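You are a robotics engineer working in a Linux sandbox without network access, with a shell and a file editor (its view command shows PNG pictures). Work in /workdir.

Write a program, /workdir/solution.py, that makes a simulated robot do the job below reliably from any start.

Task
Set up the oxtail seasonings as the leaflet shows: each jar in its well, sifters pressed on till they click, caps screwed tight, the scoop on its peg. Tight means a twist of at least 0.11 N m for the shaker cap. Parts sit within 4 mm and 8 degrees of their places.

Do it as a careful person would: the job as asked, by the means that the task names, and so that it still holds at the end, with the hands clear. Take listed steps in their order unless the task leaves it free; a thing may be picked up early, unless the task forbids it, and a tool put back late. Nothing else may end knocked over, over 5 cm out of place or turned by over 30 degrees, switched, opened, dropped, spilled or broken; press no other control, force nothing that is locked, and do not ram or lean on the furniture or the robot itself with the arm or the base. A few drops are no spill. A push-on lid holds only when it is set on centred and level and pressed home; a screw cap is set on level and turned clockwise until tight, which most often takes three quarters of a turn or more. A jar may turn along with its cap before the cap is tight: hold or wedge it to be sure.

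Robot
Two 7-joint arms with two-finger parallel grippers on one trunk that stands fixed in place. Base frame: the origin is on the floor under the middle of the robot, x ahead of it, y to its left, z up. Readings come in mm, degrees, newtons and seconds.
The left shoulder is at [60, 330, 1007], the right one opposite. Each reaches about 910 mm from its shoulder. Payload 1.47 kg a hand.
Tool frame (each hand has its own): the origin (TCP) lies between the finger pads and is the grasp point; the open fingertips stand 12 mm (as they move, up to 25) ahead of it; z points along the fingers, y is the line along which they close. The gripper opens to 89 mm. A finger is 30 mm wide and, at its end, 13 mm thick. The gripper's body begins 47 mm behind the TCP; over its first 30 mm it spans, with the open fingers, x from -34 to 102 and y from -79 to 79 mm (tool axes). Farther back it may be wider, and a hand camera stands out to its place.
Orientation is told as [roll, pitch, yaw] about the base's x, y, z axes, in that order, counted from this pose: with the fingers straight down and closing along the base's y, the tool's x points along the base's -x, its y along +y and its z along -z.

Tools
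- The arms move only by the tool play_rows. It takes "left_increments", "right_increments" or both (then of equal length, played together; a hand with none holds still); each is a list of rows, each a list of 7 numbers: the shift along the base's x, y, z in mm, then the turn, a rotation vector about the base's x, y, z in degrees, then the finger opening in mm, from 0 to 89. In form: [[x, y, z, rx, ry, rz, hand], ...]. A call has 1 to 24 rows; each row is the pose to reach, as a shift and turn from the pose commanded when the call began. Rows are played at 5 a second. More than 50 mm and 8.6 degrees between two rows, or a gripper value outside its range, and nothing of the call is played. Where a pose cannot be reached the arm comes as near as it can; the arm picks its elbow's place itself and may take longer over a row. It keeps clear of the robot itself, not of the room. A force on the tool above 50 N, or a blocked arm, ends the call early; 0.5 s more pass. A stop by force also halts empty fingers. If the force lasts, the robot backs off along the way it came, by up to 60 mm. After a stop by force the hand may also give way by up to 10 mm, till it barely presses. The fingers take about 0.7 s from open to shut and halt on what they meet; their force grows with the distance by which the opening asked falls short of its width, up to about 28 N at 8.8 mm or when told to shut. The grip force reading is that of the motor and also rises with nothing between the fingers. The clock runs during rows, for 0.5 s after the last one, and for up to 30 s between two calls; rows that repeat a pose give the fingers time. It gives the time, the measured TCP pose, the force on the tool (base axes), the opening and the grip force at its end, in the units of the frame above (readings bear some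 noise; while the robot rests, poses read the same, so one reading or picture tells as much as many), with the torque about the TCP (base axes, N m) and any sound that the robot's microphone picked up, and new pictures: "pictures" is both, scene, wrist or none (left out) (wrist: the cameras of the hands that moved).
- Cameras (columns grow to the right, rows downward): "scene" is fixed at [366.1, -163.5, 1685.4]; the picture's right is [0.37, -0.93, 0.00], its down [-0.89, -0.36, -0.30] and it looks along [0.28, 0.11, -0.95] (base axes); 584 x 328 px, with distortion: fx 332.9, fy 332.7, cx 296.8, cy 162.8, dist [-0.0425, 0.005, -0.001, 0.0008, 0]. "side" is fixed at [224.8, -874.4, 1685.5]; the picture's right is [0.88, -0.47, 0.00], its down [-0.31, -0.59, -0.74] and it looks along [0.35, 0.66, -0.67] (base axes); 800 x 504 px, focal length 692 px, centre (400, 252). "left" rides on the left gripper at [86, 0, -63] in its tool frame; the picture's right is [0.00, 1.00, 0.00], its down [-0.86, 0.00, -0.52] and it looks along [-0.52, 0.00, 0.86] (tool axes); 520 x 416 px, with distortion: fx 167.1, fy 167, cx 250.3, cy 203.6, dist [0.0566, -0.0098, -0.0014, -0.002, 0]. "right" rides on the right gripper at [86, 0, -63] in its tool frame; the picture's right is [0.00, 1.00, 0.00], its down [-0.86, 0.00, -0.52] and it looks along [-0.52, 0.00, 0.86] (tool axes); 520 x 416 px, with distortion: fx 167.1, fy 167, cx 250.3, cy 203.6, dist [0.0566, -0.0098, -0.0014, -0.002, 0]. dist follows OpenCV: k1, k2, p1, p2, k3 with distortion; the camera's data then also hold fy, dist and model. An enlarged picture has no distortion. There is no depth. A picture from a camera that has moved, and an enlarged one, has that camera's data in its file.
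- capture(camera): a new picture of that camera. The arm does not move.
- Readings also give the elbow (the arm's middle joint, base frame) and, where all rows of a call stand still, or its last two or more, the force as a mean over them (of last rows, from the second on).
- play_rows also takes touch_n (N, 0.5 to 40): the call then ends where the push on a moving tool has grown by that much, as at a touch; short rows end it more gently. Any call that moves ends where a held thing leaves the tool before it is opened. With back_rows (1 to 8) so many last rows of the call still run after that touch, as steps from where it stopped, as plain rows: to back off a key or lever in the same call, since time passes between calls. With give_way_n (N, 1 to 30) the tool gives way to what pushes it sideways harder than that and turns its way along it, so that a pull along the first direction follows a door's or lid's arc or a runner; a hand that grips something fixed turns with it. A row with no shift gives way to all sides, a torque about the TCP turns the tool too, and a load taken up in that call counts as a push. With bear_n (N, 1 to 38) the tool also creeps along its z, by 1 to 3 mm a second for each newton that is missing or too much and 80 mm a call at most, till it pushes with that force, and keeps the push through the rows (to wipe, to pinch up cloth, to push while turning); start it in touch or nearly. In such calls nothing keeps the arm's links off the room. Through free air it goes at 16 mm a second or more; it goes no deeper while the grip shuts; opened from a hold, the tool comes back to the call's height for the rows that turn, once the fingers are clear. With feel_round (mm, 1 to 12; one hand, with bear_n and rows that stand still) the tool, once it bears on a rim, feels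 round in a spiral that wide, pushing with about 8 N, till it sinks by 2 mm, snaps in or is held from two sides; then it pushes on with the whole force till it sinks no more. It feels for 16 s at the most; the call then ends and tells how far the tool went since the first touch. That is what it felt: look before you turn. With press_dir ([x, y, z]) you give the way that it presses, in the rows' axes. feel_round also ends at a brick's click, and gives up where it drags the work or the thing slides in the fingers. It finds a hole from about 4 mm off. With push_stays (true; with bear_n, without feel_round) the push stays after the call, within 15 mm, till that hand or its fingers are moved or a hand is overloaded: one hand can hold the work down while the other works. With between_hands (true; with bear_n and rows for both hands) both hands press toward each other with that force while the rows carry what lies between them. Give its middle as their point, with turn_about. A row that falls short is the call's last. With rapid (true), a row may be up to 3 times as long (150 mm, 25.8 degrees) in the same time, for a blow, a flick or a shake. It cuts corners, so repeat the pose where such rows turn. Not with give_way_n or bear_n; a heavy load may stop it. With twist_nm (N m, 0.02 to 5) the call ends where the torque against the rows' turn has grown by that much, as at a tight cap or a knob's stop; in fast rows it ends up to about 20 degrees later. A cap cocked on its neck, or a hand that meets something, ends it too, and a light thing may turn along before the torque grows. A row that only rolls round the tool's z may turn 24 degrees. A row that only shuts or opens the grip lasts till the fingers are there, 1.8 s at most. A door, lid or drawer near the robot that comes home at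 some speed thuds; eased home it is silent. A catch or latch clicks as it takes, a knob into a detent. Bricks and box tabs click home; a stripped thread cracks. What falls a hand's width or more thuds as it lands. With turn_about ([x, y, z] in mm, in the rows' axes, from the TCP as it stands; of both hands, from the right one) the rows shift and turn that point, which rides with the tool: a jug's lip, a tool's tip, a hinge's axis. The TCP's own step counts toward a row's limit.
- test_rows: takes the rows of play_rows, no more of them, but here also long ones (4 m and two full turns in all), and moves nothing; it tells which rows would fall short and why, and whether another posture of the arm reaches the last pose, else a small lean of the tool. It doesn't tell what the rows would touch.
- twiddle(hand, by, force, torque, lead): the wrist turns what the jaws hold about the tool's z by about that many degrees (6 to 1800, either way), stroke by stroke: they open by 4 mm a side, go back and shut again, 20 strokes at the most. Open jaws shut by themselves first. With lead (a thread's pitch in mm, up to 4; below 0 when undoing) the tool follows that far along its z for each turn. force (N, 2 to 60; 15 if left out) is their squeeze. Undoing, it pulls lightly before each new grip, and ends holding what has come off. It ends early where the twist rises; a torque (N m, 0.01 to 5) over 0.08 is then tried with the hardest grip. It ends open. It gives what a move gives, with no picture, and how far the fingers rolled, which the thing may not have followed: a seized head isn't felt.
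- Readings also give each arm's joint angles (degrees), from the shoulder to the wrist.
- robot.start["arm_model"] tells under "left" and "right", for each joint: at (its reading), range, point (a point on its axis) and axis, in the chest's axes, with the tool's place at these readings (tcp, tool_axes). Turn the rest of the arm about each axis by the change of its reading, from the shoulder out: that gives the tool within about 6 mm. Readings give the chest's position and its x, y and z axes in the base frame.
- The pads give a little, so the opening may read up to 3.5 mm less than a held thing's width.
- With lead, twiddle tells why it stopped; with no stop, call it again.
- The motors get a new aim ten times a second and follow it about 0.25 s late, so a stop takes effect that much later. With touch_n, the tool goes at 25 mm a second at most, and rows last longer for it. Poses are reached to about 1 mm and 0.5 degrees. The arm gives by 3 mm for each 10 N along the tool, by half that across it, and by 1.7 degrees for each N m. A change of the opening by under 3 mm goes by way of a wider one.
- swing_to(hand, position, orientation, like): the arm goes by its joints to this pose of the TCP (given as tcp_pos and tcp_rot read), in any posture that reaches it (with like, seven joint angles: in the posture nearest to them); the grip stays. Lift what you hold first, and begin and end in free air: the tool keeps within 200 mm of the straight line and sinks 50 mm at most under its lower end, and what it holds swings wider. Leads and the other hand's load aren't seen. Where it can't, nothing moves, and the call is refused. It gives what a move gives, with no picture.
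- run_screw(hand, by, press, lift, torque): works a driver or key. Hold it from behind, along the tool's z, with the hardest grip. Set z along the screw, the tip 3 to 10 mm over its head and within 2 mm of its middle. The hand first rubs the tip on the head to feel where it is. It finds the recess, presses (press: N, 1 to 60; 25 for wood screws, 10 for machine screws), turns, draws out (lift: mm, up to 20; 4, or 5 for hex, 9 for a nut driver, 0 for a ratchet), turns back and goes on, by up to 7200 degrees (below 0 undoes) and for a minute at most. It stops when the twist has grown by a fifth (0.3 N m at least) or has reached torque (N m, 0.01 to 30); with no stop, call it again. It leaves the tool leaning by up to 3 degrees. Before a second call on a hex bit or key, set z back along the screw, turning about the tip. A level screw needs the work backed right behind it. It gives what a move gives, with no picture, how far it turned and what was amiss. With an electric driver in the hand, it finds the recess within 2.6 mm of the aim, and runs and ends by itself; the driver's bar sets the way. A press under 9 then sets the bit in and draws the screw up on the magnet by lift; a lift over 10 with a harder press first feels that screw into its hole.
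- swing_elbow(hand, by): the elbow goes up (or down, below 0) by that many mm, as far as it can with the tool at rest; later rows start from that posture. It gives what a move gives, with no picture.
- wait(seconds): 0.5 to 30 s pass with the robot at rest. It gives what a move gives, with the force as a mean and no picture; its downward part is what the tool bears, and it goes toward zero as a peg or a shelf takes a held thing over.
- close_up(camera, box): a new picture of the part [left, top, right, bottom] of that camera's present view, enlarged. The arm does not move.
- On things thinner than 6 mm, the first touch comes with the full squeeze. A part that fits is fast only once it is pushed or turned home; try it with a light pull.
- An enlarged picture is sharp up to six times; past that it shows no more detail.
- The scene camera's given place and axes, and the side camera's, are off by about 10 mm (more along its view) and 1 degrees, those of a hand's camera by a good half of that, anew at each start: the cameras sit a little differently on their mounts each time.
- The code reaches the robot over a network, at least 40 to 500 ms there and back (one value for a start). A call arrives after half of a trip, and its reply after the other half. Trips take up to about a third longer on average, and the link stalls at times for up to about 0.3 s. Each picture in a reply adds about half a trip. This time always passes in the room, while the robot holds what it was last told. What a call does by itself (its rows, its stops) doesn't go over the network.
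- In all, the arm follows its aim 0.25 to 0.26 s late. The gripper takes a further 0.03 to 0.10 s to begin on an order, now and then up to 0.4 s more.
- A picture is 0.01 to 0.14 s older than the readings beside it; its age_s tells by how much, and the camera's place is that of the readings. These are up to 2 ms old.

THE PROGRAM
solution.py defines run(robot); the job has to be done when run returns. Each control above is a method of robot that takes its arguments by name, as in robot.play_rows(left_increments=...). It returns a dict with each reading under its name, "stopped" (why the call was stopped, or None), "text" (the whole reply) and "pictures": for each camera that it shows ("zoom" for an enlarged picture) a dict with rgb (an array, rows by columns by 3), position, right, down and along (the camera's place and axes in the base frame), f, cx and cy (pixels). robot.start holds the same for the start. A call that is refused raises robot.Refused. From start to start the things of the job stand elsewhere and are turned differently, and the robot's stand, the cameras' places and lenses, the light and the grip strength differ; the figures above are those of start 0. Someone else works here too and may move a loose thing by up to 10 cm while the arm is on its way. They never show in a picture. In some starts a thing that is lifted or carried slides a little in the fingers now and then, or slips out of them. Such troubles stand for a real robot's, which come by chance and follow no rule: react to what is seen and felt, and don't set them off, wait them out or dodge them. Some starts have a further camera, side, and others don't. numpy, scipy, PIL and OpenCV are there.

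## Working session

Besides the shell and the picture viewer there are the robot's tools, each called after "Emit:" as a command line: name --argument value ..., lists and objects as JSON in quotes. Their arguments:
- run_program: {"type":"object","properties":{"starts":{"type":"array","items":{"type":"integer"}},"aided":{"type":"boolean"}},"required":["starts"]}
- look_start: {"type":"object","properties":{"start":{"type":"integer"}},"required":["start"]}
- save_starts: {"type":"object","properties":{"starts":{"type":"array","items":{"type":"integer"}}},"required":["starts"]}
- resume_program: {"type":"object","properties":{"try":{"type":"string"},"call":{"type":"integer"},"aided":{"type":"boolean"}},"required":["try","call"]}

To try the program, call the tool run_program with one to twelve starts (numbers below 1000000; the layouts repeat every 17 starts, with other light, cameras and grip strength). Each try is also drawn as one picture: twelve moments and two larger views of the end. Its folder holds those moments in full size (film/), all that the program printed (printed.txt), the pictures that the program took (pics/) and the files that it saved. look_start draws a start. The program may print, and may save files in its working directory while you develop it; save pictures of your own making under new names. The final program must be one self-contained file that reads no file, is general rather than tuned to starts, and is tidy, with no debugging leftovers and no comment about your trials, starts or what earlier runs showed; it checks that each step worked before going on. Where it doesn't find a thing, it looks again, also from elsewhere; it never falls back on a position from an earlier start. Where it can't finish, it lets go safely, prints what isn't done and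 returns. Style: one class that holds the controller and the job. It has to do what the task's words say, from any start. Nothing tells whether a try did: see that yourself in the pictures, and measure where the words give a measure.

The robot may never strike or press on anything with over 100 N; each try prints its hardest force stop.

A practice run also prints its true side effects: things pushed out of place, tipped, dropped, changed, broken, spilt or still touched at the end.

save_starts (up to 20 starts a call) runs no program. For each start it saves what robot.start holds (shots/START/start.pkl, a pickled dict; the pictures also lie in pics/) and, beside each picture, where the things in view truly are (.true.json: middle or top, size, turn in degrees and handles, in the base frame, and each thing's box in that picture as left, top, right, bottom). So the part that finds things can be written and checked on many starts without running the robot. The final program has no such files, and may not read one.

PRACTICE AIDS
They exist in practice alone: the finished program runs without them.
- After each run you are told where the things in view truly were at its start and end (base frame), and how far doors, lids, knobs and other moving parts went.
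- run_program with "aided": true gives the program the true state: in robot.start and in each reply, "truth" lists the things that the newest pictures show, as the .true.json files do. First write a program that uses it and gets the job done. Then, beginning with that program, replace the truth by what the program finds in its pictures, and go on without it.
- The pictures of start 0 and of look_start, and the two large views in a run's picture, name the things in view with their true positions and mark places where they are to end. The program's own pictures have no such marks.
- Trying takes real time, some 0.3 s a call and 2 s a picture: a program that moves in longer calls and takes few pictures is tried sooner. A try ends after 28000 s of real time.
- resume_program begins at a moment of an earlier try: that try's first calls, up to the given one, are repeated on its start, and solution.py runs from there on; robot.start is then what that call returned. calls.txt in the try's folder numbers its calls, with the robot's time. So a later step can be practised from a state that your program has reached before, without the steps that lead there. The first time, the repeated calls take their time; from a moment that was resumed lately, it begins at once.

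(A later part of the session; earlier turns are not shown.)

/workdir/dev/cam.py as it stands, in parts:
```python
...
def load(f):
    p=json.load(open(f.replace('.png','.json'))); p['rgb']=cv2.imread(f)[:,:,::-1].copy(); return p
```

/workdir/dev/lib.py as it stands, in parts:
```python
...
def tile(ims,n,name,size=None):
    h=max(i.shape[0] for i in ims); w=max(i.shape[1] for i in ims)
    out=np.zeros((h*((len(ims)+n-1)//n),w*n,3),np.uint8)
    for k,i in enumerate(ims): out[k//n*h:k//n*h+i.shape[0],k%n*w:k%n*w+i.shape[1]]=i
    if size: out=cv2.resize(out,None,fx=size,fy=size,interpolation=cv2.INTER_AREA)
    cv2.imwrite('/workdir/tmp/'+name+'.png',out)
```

```bash
cd /workdir && cat src/a_geom.py src/b_models.py
```

```text
import itertools

import cv2
import numpy as np
from scipy.optimize import least_squares
from scipy.spatial.transform import Rotation

X, Y, Z = np.eye(3)


# ---------------------------------------------------------------- poses (4 x 4, mm, degrees)

def frame(position=(0, 0, 0), rotvec=(0, 0, 0)):
    pose = np.eye(4)
    pose[:3, :3] = Rotation.from_rotvec(rotvec, degrees=True).as_matrix()
    pose[:3, 3] = position
    return pose


def shift(x=0.0, y=0.0, z=0.0):
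    return frame((x, y, z))


def upright(position, yaw=0.0):
    return frame(position, (0, 0, yaw))


def inverse(pose):
    back = np.eye(4)
    back[:3, :3] = pose[:3, :3].T
    back[:3, 3] = -pose[:3, :3].T @ pose[:3, 3]
    return back


def carry(pose, points):
    return np.asarray(points, float) @ pose[:3, :3].T + pose[:3, 3]


def turn_between(start, end):
    """Rotation vector, in the base frame, that turns the first pose into the second."""
    return Rotation.from_matrix(end[:3, :3] @ start[:3, :3].T).as_rotvec(degrees=True)


def wrap(angle, period=360.0):
    return (angle + period / 2) % period - period / 2


def heading(vector):
    return float(np.degrees(np.arctan2(vector[1], vector[0])))


def tilt_of(pose):
    return float(np.degrees(np.arccos(np.clip(pose[2, 2], -1, 1))))


def unit(vectors):
    return vectors / np.maximum(np.linalg.norm(vectors, axis=-1, keepdims=True), 1e-9)


# ---------------------------------------------------------------- wire models
# An edge point is four vectors: its place, its direction and the normals of the two faces that meet there.

def line(start, end, face=Z, other=None, step=4.0):
    start, end = np.asarray(start, float), np.asarray(end, float)
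    count = max(2, int(np.linalg.norm(end - start) / step))
    return np.array([[start + (end - start) * (k + 0.5) / count, unit(end - start), face,
                      face if other is None else other] for k in range(count)])


def ring(centre, radius, count, face=Z, wall=0.0, axes=(X, Y)):
    """A circle. It shows where its flat face does (if it has one) or its wall (1 outward, -1 inward)."""
    edges = []
    for angle in np.arange(count) * 2 * np.pi / count:
        out = np.cos(angle) * axes[0] + np.sin(angle) * axes[1]
        edges.append([centre + radius * out, np.cos(angle) * axes[1] - np.sin(angle) * axes[0],
                      wall * out if face is None else face, wall * out])
    return np.array(edges)


def box(low, high):
    return np.array([low, high], float)


def around(edges, turns):
    return np.concatenate([edges @ upright((0, 0, 0), 360.0 * k / turns)[:3, :3].T for k in range(turns)])


# Rack frame: origin on the table under the plate's middle, x from the scoop's ledge toward the wells.
PLATE_TOP, BLOCK_TOP = 7.7, 35.9
WELLS = {'curry': (27.1, 44.0), 'allspice': (27.1, -44.0)}
PEG = (-40.3, -60.2)
JAR_HEIGHT, SIFTER_HEIGHT, CAP_HEIGHT, HANDLE_HEIGHT = 101.0, 9.0, 23.0, 12.0
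# Scoop frame: origin under its middle, x from the bowl toward the hole.
HOLE_X, BOWL_X = 60.0, -50.5


def rack_model():
    front, step, back, half = -61.2, -7.1, 61.0, 82.1
    edges = [line((front, -half, PLATE_TOP), (front, half, PLATE_TOP)),
             line((step, -half, PLATE_TOP), (step, half, PLATE_TOP), -X),
             line((step, -half, BLOCK_TOP), (step, half, BLOCK_TOP)),
             line((back, -half, BLOCK_TOP), (back, half, BLOCK_TOP))]
    edges += [ring((step, y, 23.3), 8.0, 20, -X, axes=(Y, Z)) for y in (66.2, -22.3)]
    for side in (-1, 1):
        edges += [line((front, side * half, PLATE_TOP), (step, side * half, PLATE_TOP)),
                  line((step, side * half, BLOCK_TOP), (back, side * half, BLOCK_TOP)),
                  line((-10.5, side * 104.1, 2.2), (12.3, side * 104.1, 2.2))]
        edges += [line((x, side * 84, 2.2), (x, side * 104.1, 2.2)) for x in (-10.5, 12.3)]
    for x, y in WELLS.values():
        mouth = around(line((24.2, -20, 33.5), (24.2, 20, 33.5), -X), 4)
        mouth[:, 0] += (x, y, 0)
        edges.append(mouth)
    walls = [((step, -half), (0.5, half)), ((54, -half), (back, half)), ((step, -17), (back, 17)),
             ((step, 71), (back, half)), ((step, -half), (back, -71))]
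    return dict(edges=np.concatenate(edges),
                solids=[box(np.r_[low, 0] + 0.4, np.r_[high, BLOCK_TOP] - 0.4) for low, high in walls])


def jar_model():
    face = [line((23.3, -18.1, z), (23.3, 18.1, z), X, step=3) for z in (36.7, 61.9)]
    face += [line((23.3, y, 36.7), (23.3, y, 61.9), X, step=2) for y in (-18.1, 18.1)]
    face += [line((21.0, -16, 6.5), (21.0, 16, 6.5), X)]
    return dict(edges=np.concatenate([around(np.concatenate(face), 4), ring(92.3 * Z, 14.8, 32)]), period=90.0)


def sifter_model():
    return dict(edges=np.concatenate([ring(SIFTER_HEIGHT * Z, 19.0, 48), ring(0.3 * Z, 19.0, 48, None, 1)]),
                tubes=[((0, 0), 19.0, 1, 8)], period=None)


def cap_model():
    return dict(edges=np.concatenate([ring(23.2 * Z, 22.05, 48), ring(0 * Z, 22.9, 48, None, 1)]),
                tubes=[((0, 0), 22.9, 2, 20)], period=None)


def scoop_model():
    half, end = 7.6, 69.4
    edges = [ring((HOLE_X, 0, HANDLE_HEIGHT), 4.0, 12), ring((BOWL_X, 0, 18.1), 17.9, 40),
             line((end, -half, HANDLE_HEIGHT), (end, half, HANDLE_HEIGHT), step=2),
             line((end, -half, 0.2), (end, half, 0.2), X, step=2)]
    for side in (-1, 1):
        edges += [line((-28, side * half, HANDLE_HEIGHT), (end, side * half, HANDLE_HEIGHT)),
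                  line((-28, side * half, 0.2), (end, side * half, 0.2), side * Y)]
    return dict(edges=np.concatenate(edges), period=360.0)


MODELS = dict(rack=rack_model(), jar=jar_model(), sifter=sifter_model(), cap=cap_model(), scoop=scoop_model())
```

```bash
cd /workdir && cat src/c_edges.py src/d_detect.py
```

```text
# ---------------------------------------------------------------- fitting wire models to pictures

def project(view, points):
    """Pixels of points given in the frame that view['pose'] (the camera's pose) is told in."""
    local = (points - view['pose'][:3, 3]) @ view['pose'][:3, :3]
    return local[..., :2] / np.maximum(local[..., 2:], 1e-3) * view['f'] + view['centre']


def sample(image, pixels):
    flat = pixels.reshape(-1, pixels.shape[-2], 2).astype(np.float32)
    parts = [cv2.remap(image, chunk, None, cv2.INTER_LINEAR, borderMode=cv2.BORDER_REPLICATE)
             for chunk in np.array_split(flat, len(flat) // 30000 + 1)]
    return np.concatenate(parts).reshape(pixels.shape[:-1] + image.shape[2:])


def in_picture(view, pixels, margin=3.0):
    size = np.array(view['rgb'].shape[1::-1])
    return np.all((pixels > margin) & (pixels < size - 1 - margin), axis=-1)


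def hidden(eye, points, pose, boxes):
    """Which points are behind one of the boxes, rows of (low corner, high corner) in the given pose."""
    back = inverse(pose)
    eye, ray = carry(back, eye), carry(back, points) - carry(back, eye)
    ray = np.where(np.abs(ray) < 1e-9, 1e-9, ray)
    mask = np.zeros(points.shape[:-1], bool)
    for low, high in boxes:
        a, b = (low - eye) / ray, (high - eye) / ray
        enter, leave = np.minimum(a, b).max(-1), np.maximum(a, b).min(-1)
        mask |= (enter < leave) & (enter < 1) & (leave > 0)
    return mask


def visible_edges(view, model, pose):
    """Points and directions, in the model's frame, of the edges that the camera can see."""
    eye = carry(inverse(pose), view['pose'][:3, 3])
    edges = model['edges']
    for (x, y), radius, low, high in model.get('tubes', ()):
        away = np.hypot(eye[0] - x, eye[1] - y)
        if away > 1.5 * radius:
            for side in (-1, 1):
                angle = np.arctan2(eye[1] - y, eye[0] - x) + side * np.arccos(radius / away)
                foot = np.array([x + radius * np.cos(angle), y + radius * np.sin(angle), 0])
                edges = np.concatenate([edges, line(foot + low * Z, foot + high * Z, unit(eye - foot), step=2.5)])
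    sight = unit(eye - edges[:, 0])
    facing = np.maximum((sight * edges[:, 2]).sum(1), (sight * edges[:, 3]).sum(1)) > 0.12
    points = carry(pose, edges[:, 0])
    keep = facing & in_picture(view, project(view, points))
    for place, boxes in [(pose, model.get('solids', ()))] + view['screens']:
        keep &= ~hidden(view['pose'][:3, 3], points, place, boxes)
    return edges[keep, 0], edges[keep, 1]


def pixels_per_mm(view, point):
    return view['f'][0] / max((point - view['pose'][:3, 3]) @ view['pose'][:3, 2], 1.0)


def edge_scores(view, model, poses, blur):
    """How well each of some nearby poses lays the model's edges on the picture's, from 0 to 1."""
    middle = poses[len(poses) // 2]
    points, along = visible_edges(view, model, middle)
    if len(points) < 12:
        return np.zeros(len(poses))
    pick = np.linspace(0, len(points) - 1, min(len(points), 160)).astype(int)
    points, along = points[pick], along[pick]
    sigma = max(0.8, blur * pixels_per_mm(view, middle[:3, 3]))
    key = round(np.log2(sigma) * 3)
    if key not in view['fields']:
        smooth = cv2.GaussianBlur(view['tone'], (0, 0), sigma)
        gx, gy = (cv2.Sobel(smooth, cv2.CV_32F, *order) * (sigma / 8) for order in ((1, 0), (0, 1)))
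        view['fields'][key] = np.dstack([(gx * gx).sum(2), (gx * gy).sum(2), (gy * gy).sum(2)])
    placed = np.einsum('kij,nj->kni', poses[:, :3, :3], points) + poses[:, None, :3, 3]
    pixels = project(view, placed)
    tx, ty = unit(project(view, carry(middle, points + along)) - project(view, carry(middle, points))).T
    xx, xy, yy = np.moveaxis(sample(view['fields'][key], pixels), -1, 0)
    across = np.sqrt(np.maximum(xx * ty * ty - 2 * xy * tx * ty + yy * tx * tx, 0))
    lengthwise = np.sqrt(np.maximum(xx + yy - across ** 2, 0))
    strength = np.maximum(across - lengthwise, 0)
    return (strength / (strength + 0.05) * in_picture(view, pixels)).mean(1)


def match_edges(view, model, pose, reach):
    """For each visible edge point, the picture's edge within reach (mm) across it."""
    points, along = visible_edges(view, model, pose)
    if len(points) == 0:
        return points, np.zeros((0, 2)), np.zeros(0), 0
    pixels = project(view, carry(pose, points))
    tangent = unit(project(view, carry(pose, points + along)) - pixels)
    normal = tangent[:, ::-1] * (-1, 1)
    span = max(2.0, reach * pixels_per_mm(view, carry(pose, points.mean(0))))
    steps = np.arange(-np.ceil(span) - 1.5, np.ceil(span) + 1.6, 0.5)
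    grid = (pixels[:, None, None] + steps[:, None, None] * normal[:, None, None]
            + np.arange(-2.0, 2.1)[:, None] * tangent[:, None, None])
    profile = sample(view['smooth'], grid).mean(2)
    slope = np.linalg.norm(profile[:, 2:] - profile[:, :-2], axis=2) / (profile.mean((1, 2))[:, None] + 30)
    offsets = steps[2:-2]
    before, here, after = slope[:, :-2], slope[:, 1:-1], slope[:, 2:]
    peaks = (here >= before) & (here > after) & (here > 0.025)
    merit = peaks * np.sqrt(here) * np.exp(-(offsets / span) ** 2)
    best, rows = merit.argmax(1), np.arange(len(points))
    a, b, c = before[rows, best], here[rows, best], after[rows, best]
    found = merit[rows, best] > 0
    offset = offsets[best] + 0.25 * (c - a) / np.maximum(2 * b - a - c, 1e-9)
    level = (pixels * normal).sum(1) + offset
    return points[found], normal[found], level[found], len(points)


def refine(model, arrange, start, spread, reaches=(3.0, 2.0, 1.2, 0.8, 0.8)):
    """Fits parameters to edges. arrange(parameters) lists (view, model's pose) pairs; spread is the prior.

    Returns the parameters and, for each view, the share of the visible edge points that were met.
    """
    start, spread = np.asarray(start, float), np.asarray(spread, float)
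    values = start

    def misses(trial):
        return [((project(view, carry(pose, points)) * normal).sum(1) - level) / noise
                for (view, pose), (points, normal, level, _), noise in zip(arrange(trial), matches, noises)]

    for reach in reaches:
        matches = [match_edges(view, model, pose, reach) for view, pose in arrange(values)]
        noises = [max(0.5, 0.25 * reach * pixels_per_mm(view, pose[:3, 3])) for view, pose in arrange(values)]
        values = least_squares(
            lambda trial: np.concatenate([np.sign(m) * np.sqrt(np.log1p(m * m)) for m in misses(trial)]
                                         + [(trial - start) / spread]),
            values, x_scale=spread, max_nfev=12).x
    return values, [float((np.abs(m) < 2).sum() / max(match[3], 12)) for m, match in zip(misses(values), matches)]


def tones(rgb):
    """Log brightness, log red over green and log green over blue."""
    red, green, blue = np.moveaxis(np.log(rgb + 20), -1, 0)
    return np.stack([(red + green + blue) / 3, red - green, green - blue], -1)


def camera_pose(picture):
    pose = frame(picture['position'])
    axes = np.column_stack([picture['right'], picture['down'], picture['along']])
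    pose[:3, :3] = Rotation.from_matrix(axes).as_matrix()
    return pose


def lens_matrix(picture):
    return np.array([[picture['f'], 0, picture['cx'] - 0.5],
                     [0, picture.get('fy', picture['f']), picture['cy'] - 0.5], [0, 0, 1]])


def make_view(picture, pose, screens=()):
    """A picture without distortion, ready for fitting. Screens are (pose, boxes) that stand in its way."""
    rgb, lens = picture['rgb'].astype(np.float32), lens_matrix(picture)
    if picture.get('dist') is not None:
        maps = cv2.initUndistortRectifyMap(lens, np.array(picture['dist'], float), None, lens, rgb.shape[1::-1],
                                           cv2.CV_32FC1)
        rgb = cv2.remap(rgb, *maps, cv2.INTER_LINEAR, borderMode=cv2.BORDER_REPLICATE)
    smooth = cv2.GaussianBlur(rgb, (0, 0), 0.7)
    return dict(rgb=rgb, smooth=smooth, tone=tones(smooth) * np.float32([1, 2, 1.4]), fields={},
                screens=list(screens), pose=pose, f=lens.diagonal()[:2], centre=lens[:2, 2])


def search(view, model, seeds, offsets, blur, keep=3):
    """The best few of the seed poses, each shifted by whichever of the offsets suits it, and unlike one another."""
    found = []
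    for seed in seeds:
        poses = np.repeat(seed[None], len(offsets), 0)
        poses[:, :3, 3] += offsets
        scores = edge_scores(view, model, poses, blur)
        for _ in range(keep):
            best = scores.argmax()
            found.append((scores[best], poses[best]))
            scores = np.where(np.linalg.norm(offsets - offsets[best], axis=1) < 3 * blur, 0, scores)
    kept = []
    for _, pose in sorted(found, key=lambda item: -item[0]):
        if len(kept) < keep and all(np.linalg.norm(pose[:3, 3] - other[:3, 3]) > 3 * blur
                                    or np.linalg.norm(turn_between(pose, other)) > 12 for other in kept):
            kept.append(pose)
    return kept


def grid(step, *halves):
    """Offsets along x, y and z, centred on zero."""
    return np.array(list(itertools.product(*[np.arange(-(half // step), half // step + 0.5) * step
                                             for half in halves])))


def polish(view, model, poses, spread, reaches=(3.0, 2.0, 1.2, 0.8, 0.8)):
    """Refines each pose within spread (shifts and turns in its own axes); gives the best and its share of edges."""
    results = []
    for pose in poses:
        values, (share,) = refine(model, lambda v: [(view, pose @ frame(v[:3], v[3:]))], np.zeros(6), spread, reaches)
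        results.append((pose @ frame(values[:3], values[3:]), share))
    return max(results, key=lambda result: result[1])


# ---------------------------------------------------------------- spotting things on the table by their colour

CELL = 3.0
MAP_X, MAP_Y = np.arange(450.0, 1000.0, CELL), np.arange(-570.0, 570.0, CELL)


def disc(low, high):
    return lambda x, y: (np.hypot(x, y) >= low) & (np.hypot(x, y) < high)


def near_scoop(low, high):
    def mask(x, y):
        gap = np.minimum(np.hypot(x - np.clip(x, -35, 62), y) - 7.5, np.hypot(x - BOWL_X, y) - 18)
        return (gap >= low) & (gap < high)
    return mask


def rack_top(x, y):
    return (np.abs(y) < 72) & (x > -52) & (x < -20) | (np.abs(y) < 12) & (x > 5) & (x < 52)


def near_rack(x, y):
    gap = np.maximum(np.abs(x) - 61, np.abs(y) - 82)
    return (gap > 14) & (gap < 30)


# For each look: its model, the mix of tones in which it stands out from the wood, the height at which to
# look for it, its inside, its surroundings and the turns to try.
LOOKS = {
    'rack': ('rack', (0.3, -1, 1), 20, rack_top, near_rack, range(-40, 41, 8)),
    'curry': ('jar', (0, 0, 1), 75, disc(0, 14), disc(45, 60), [0]),
    'allspice': ('jar', (-1, 0.5, 0.5), 65, disc(0, 15), disc(45, 60), [0]),
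    'sifter': ('sifter', (0.7, -1, -1), 8, disc(0, 15), disc(25, 36), [0]),
    'red': ('cap', (0, 1, -0.7), 20, disc(0, 17), disc(31, 42), [0]),
    'green': ('cap', (0, -1, 0.5), 20, disc(0, 17), disc(31, 42), [0]),
    'scoop': ('scoop', (-0.8, -1, -1), 11, near_scoop(-20, -3), near_scoop(8, 17), range(0, 360, 8)),
}


def table_map(view, height):
    """The picture's tones on a level plane, less those of the wood, and where the camera sees that plane."""
    points = np.stack(np.meshgrid(MAP_X, MAP_Y, [height], indexing='ij'), -1)[:, :, 0]
    pixels = project(view, points)
    seen = in_picture(view, pixels, 1.0)
    for place, boxes in view['screens']:
        seen &= ~hidden(view['pose'][:3, 3], points, place, boxes)
    tone = tones(sample(view['rgb'], pixels))
    woody = (seen & (tone[..., 1] > 0.1) & (tone[..., 2] > 0.1)
             & (np.abs(points[..., 0] - 690) < 170) & (np.abs(points[..., 1]) < 350))
    wood = np.median(tone[woody], axis=0) if woody.any() else np.zeros(3)
    return np.where(seen[..., None], tone - wood, 0).astype(np.float32), seen


def stands_out(feature, inside, outside, yaw, half=120.0):
    """At each cell, by how much the feature within one shape exceeds that within the other."""
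    x, y = np.meshgrid(*[np.arange(-half, half + 1, CELL)] * 2, indexing='ij')
    cos, sin = np.cos(np.radians(yaw)), np.sin(np.radians(yaw))
    total = 0
    for sign, shape in ((1, inside), (-1, outside)):
        kernel = shape(x * cos + y * sin, y * cos - x * sin).astype(np.float32)
        mean, square = (cv2.filter2D(power, -1, kernel / kernel.sum()) for power in (feature, feature ** 2))
        total = total + sign * mean - 0.5 * np.sqrt(np.maximum(square - mean ** 2, 0))
    return total


def spot(view, look, table, barred, count=4):
    """Likely poses of a thing, the best first. barred(points) tells where it cannot be."""
    _, mix, height, inside, outside, yaws = LOOKS[look]
    tone, seen = table_map(view, table + height)
    scores = np.array([stands_out(tone @ np.float32(mix), inside, outside, yaw) for yaw in yaws])
    points = np.stack(np.meshgrid(MAP_X, MAP_Y, [table + height], indexing='ij'), -1)[:, :, 0]
    best = np.where(seen & ~barred(points), scores.max(0), 0)
    poses = []
    while len(poses) < count and best.max() > 0.05:
        i, j = np.unravel_index(best.argmax(), best.shape)
        poses.append((upright((MAP_X[i], MAP_Y[j], table), yaws[scores[:, i, j].argmax()]), best[i, j]))
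        best[np.linalg.norm(points - points[i, j], axis=-1) < 36] = 0
    return poses


def find_leaflet(view, table):
    """Pose of the middle of the leaflet's foot, x pointing behind it; None if no such white board shows."""
    tone, _ = table_map(view, table)
    white = np.clip(tone @ np.float32((0.3, -1, -1)), 0, 0.5) * (tone[..., 1] > -0.6)
    yaws = np.arange(-24, 25, 1.5)
    scores = np.array([stands_out(white, lambda x, y: (np.abs(y) < 210) & (x > 0) & (x < 13),
                                  lambda x, y: (np.abs(y) < 210) & (x < 0) & (x > -13), yaw, 222.0) for yaw in yaws])
    scores[:, MAP_X < 760] = 0
    turn, i, j = np.unravel_index(scores.argmax(), scores.shape)
    return upright((MAP_X[i], MAP_Y[j], table), yaws[turn]) if scores.max() > 0.1 else None
```

```bash
cd /workdir && cat src/e_plan.py src/z_job.py dev/lib.py dev/ev_spot.py dev/build.sh
```

```text
# ---------------------------------------------------------------- the arm's reach and the hand's shape

SIDES = {'left': 1, 'right': -1}
FINGERS_DOWN = frame(rotvec=(0, 180, 0))
WRIST_BACK, WRIST_OFFSET, STRETCH = 247.0, 76.0, 634.0
TWIST_RANGE = (8.0, 340.0)
OPEN = 89.0
BODY = [box((-22, -48, -55), (22, 48, -47)), box((-27, -52, -100), (27, 52, -55)),
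        box((-37, -50, -190), (37, 50, -100)), box((-7, -84, -95), (7, 84, -47)),
        box((-54, -20, -127), (-27, 20, -78))]
CAMERA_BODY = [box((72, -14, -90), (104, 14, -54)), box((37, -6, -130), (75, 6, -88))]


def tool_pose(position, spin=0.0, pitch=0.0, roll=0.0):
    """A positive pitch points the fingers away from the camera's side; the pads stay upright unless it rolls."""
    pose = frame(position)
    pose[:3, :3] = Rotation.from_euler('ZYX', (spin, -pitch, roll), degrees=True).as_matrix()
    return pose @ FINGERS_DOWN


def tool_angles(pose):
    spin, pitch, roll = Rotation.from_matrix((pose @ FINGERS_DOWN)[:3, :3]).as_euler('ZYX', degrees=True)
    return np.array([spin, -pitch, roll])


def stretch(shoulder, pose):
    """Distance from the shoulder to the wrist that this tool pose needs."""
    x, y, z = carry(inverse(pose), shoulder)
    return np.hypot(np.hypot(x, y) - WRIST_OFFSET, z + WRIST_BACK)


def twist(shoulder, pose):
    """Angle of the last joint, counted from its stop where the hand's camera faces the shoulder."""
    x, y, _ = carry(inverse(pose), shoulder)
    return np.sign(shoulder[1]) * heading((x, y)) % 360


def reachable(shoulder, pose, spare=0.0):
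    return stretch(shoulder, pose) < STRETCH - spare and TWIST_RANGE[0] < twist(shoulder, pose) < TWIST_RANGE[1]


def within_reach(shoulder, pose):
    """The pose, drawn level toward the shoulder as far as the arm needs."""
    for _ in range(4):
        excess = stretch(shoulder, pose) - STRETCH
        if excess > 0:
            pose = frame(unit((shoulder - pose[:3, 3]) * (1, 1, 0)) * excess) @ pose
    return pose


def tip_depth(opening):
    """How far the fingertips stand ahead of the TCP."""
    return np.sqrt(55.0 ** 2 - (opening / 2 - 9) ** 2) - 30


def finger_boxes(opening):
    tip, gap = tip_depth(opening), opening / 2
    one = [box((-15, gap, tip - 38), (15, gap + 7, tip)), box((-10, gap, tip - 52), (10, gap + 13, tip - 8)),
           box((-10, gap, tip - 72), (10, gap + 29, tip - 48))]
    return one + [np.sort(part * (1, -1, 1), axis=0) for part in one]


def skin(boxes, pitch):
    """Points spread over the faces of boxes."""
    points = []
    for low, high in boxes:
        grid = np.array(list(itertools.product(*[np.linspace(a, b, int((b - a) / pitch) + 2)
                                                 for a, b in zip(low, high)])))
        points.append(grid[(np.isclose(grid, low) | np.isclose(grid, high)).any(1)])
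    return np.concatenate(points)


BODY_SKIN = skin(BODY + CAMERA_BODY, 13.0)


def hand_skin(opening):
    return np.concatenate([skin(finger_boxes(opening), 9.0), BODY_SKIN])


class Trouble(Exception):
    pass


class Job:
    def __init__(self, robot):
        self.robot = robot
        self.now = robot.start
        self.shoulder = {hand: np.array(robot.start['arm_model'][hand]['point'][0]) + robot.start['chest position']
                         for hand in SIDES}
        self.opening = {hand: OPEN for hand in SIDES}

    def tool(self, hand):
        pose = frame(self.now[hand + '_tcp_pos'])
        pose[:3, :3] = Rotation.from_euler('xyz', self.now[hand + '_tcp_rot'], degrees=True).as_matrix()
        return pose @ FINGERS_DOWN

    def rows(self, hand, poses):
        here = self.tool(hand)
        return [[float(v) for v in (*(pose[:3, 3] - here[:3, 3]), *turn_between(here, pose), self.opening[hand])]
                for pose in poses]

    def play(self, hand, poses, **options):
        self.now = self.robot.play_rows(**{hand + '_increments': self.rows(hand, poses)}, **options)
        return self.now

    def line(self, hand, goal, step=40.0):
        start = self.tool(hand)
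        a, b = tool_angles(start), tool_angles(goal)
        s = self.shoulder[hand]
        now = self.now[hand + '_joint angles'][6] + 180
        want = SIDES[hand] * (twist(s, goal) - now) + wrap(heading(goal[:3, 3] - s) - heading(start[:3, 3] - s))
        b[0] = a[0] + want + wrap(b[0] - a[0] - want)
        n = int(max(np.linalg.norm(goal[:3, 3] - start[:3, 3]) / step, np.linalg.norm(b - a) / 7.5)) + 1
        poses = [tool_pose(start[:3, 3] + (goal[:3, 3] - start[:3, 3]) * k / n, *(a + (b - a) * k / n)) for k in range(1, n + 1)]
        for k in range(0, n, 20):
            part = poses[k:k + 20]
            self.play(hand, part + part[-1:] * 2)

    def err(self, hand, goal):
        t = self.tool(hand)
        return np.round(np.r_[t[:3, 3] - goal[:3, 3], turn_between(goal, t)], 1).tolist()


import glob,pickle,sys,json
for f in sorted(glob.glob('/workdir/src/[a-y]_*.py')): exec(compile(open(f).read(),f,'exec'))
np.set_printoptions(precision=2,suppress=True,linewidth=170)
def draw(view,model,pose,im=None,k=2,col=(0,255,0)):
    if im is None: im=cv2.resize(view['rgb'].astype(np.uint8)[:,:,::-1],None,fx=k,fy=k,interpolation=cv2.INTER_CUBIC)
    p,_=visible_edges(view,model,pose)
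    for u in project(view,carry(pose,p)): cv2.circle(im,tuple(np.round(((u+.5)*k-.5)*8).astype(int)),8,col,-1,cv2.LINE_AA,3)
    return im
def tile(ims,n,name,size=None):
    h=max(i.shape[0] for i in ims); w=max(i.shape[1] for i in ims)
    out=np.zeros((h*((len(ims)+n-1)//n),w*n,3),np.uint8)
    for k,i in enumerate(ims): out[k//n*h:k//n*h+i.shape[0],k%n*w:k%n*w+i.shape[1]]=i
    if size: out=cv2.resize(out,None,fx=size,fy=size,interpolation=cv2.INTER_AREA)
    cv2.imwrite('/workdir/tmp/'+name+'.png',out)
exec(open('/workdir/dev/lib.py').read())
NAME={'curry':'square curry jar','allspice':'square allspice jar','sifter':'sifter','red':'shaker cap','green':'shaker cap','scoop':'measuring scoop'}
def truth(s):
    seen={}
    for f in glob.glob(f'shots/{s%17}/pics/*.true.json'):
        for t in json.load(open(f))['things']: seen[(t['name'],tuple(t['centre']))]=t
    return list(seen.values())
if __name__=='__main__':
  st={k:[] for k in LOOKS}
  for s in range(57):
    p=pickle.load(open(f'shots/{s}/start.pkl','rb'))['pictures']['scene']; v=make_view(p,camera_pose(p)); T=truth(s)
    lf=find_leaflet(v,740.)
    c=spot(v,'rack',740.,lambda P:P[...,0]>800); rk=c[0][0]
    def barred(P):
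        a=carry(inverse(rk),P); b=carry(inverse(lf),P)
        return (abs(a[...,0])<70)&(abs(a[...,1])<108)|(b[...,0]>0)&(abs(b[...,1])<240)
    out=f'{s} leaf {lf[:2,3]} {heading(lf[:3,0]):.0f} rack {rk[:2,3]} {heading(rk[:3,0]):.0f} {c[0][1]:.2f}/{c[1][1] if len(c)>1 else 0:.2f}'; bad=''
    for k in NAME:
        c=spot(v,k,740.,barred)
        ok=[any(t['name']==NAME[k] and np.hypot(*(P[:2,3]-t['centre'][:2]))<48 and (k!='scoop' or abs(wrap(heading(P[:3,0])-t['yaw']))<15) for t in T) for P,_ in c]
        n=2 if k=='sifter' else 1
        if sum(ok[:n])<n: bad+=f' {k}:'+str([(o,P[:2,3].tolist(),round(float(q),2)) for o,(P,q) in zip(ok,c)])
        else: st[k].append((c[n-1][1],c[n][1] if len(c)>n else 0))
    if bad or s%17 in(0,13): print(out,bad)
  for k in NAME: a=np.array(st[k]); print(k,len(a),'min true',a[:,0].min(),'max false',a[:,1].max())
#!/bin/bash
cd /workdir; cat src/*.py > solution.py; for f in "$@"; do cat $f >> solution.py; done; python3 -m py_compile solution.py
```

View /workdir/start0/pics/000_side.png

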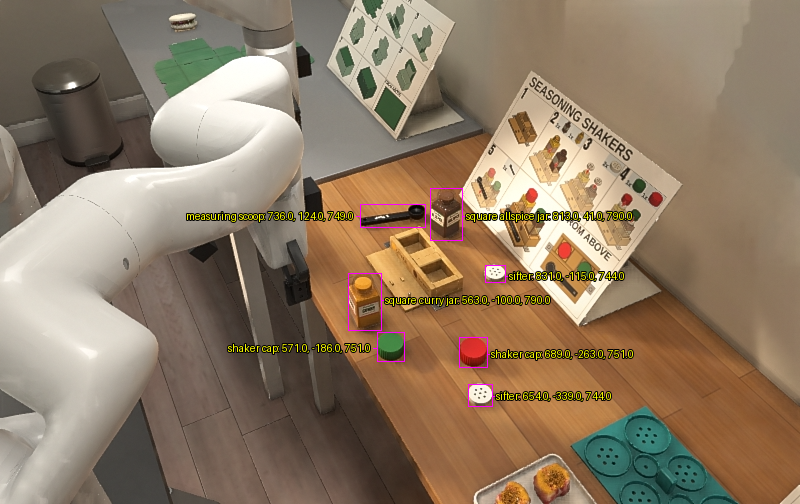

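```bash
cd /workdir && cat > /tmp/m.py <<'E'
exec(open('/workdir/dev/lib.py').read())
ims=[]
for s in (0,1,7,8,13,21):
    p=pickle.load(open(f'shots/{s}/start.pkl','rb'))['pictures']['scene']
    ims.append(p['rgb'][:,:,::-1].copy())
tile(ims,2,'sc',1.4)
E
python3 /tmp/m.py; cat shots/0/pics/000_scene.true.json | head -c 2500
```

```text
{"time_s": 0.0, "things": [{"name": "square curry jar", "centre": [563.0, -100.0, 790.0], "size": [46.0, 46.0, 101.0], "yaw": 85.0, "tilt": 0, "foot_top_z": [740.0, 841.0], "box": [294, 177, 317, 203]}, {"name": "square allspice jar", "centre": [813.0, 41.0, 790.0], "size": [46.0, 46.0, 101.0], "yaw": 12.0, "tilt": 0, "foot_top_z": [740.0, 841.0], "box": [285, 84, 302, 112]}, {"name": "measuring scoop", "centre": [736.0, 124.0, 749.0], "size": [138.0, 36.0, 18.0], "yaw": 165.0, "tilt": 0, "foot_top_z": [740.0, 758.0], "box": [243, 97, 275, 134]}, {"name": "sifter", "centre": [831.0, -115.0, 744.0], "size": [38.0, 38.0, 9.0], "yaw": -103.0, "tilt": 0, "foot_top_z": [740.0, 749.0], "box": [336, 110, 348, 123]}, {"name": "shaker cap", "centre": [689.0, -263.0, 751.0], "size": [46.0, 46.0, 23.0], "yaw": -156.0, "tilt": 0, "foot_top_z": [740.0, 763.0], "box": [364, 166, 381, 183]}, {"name": "sifter", "centre": [654.0, -339.0, 744.0], "size": [38.0, 38.0, 9.0], "yaw": 106.0, "tilt": 0, "foot_top_z": [740.0, 749.0], "box": [386, 188, 401, 202]}, {"name": "shaker cap", "centre": [571.0, -186.0, 751.0], "size": [46.0, 46.0, 23.0], "yaw": 116.0, "tilt": 0, "foot_top_z": [740.0, 763.0], "box": [325, 193, 342, 210]}]}
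```

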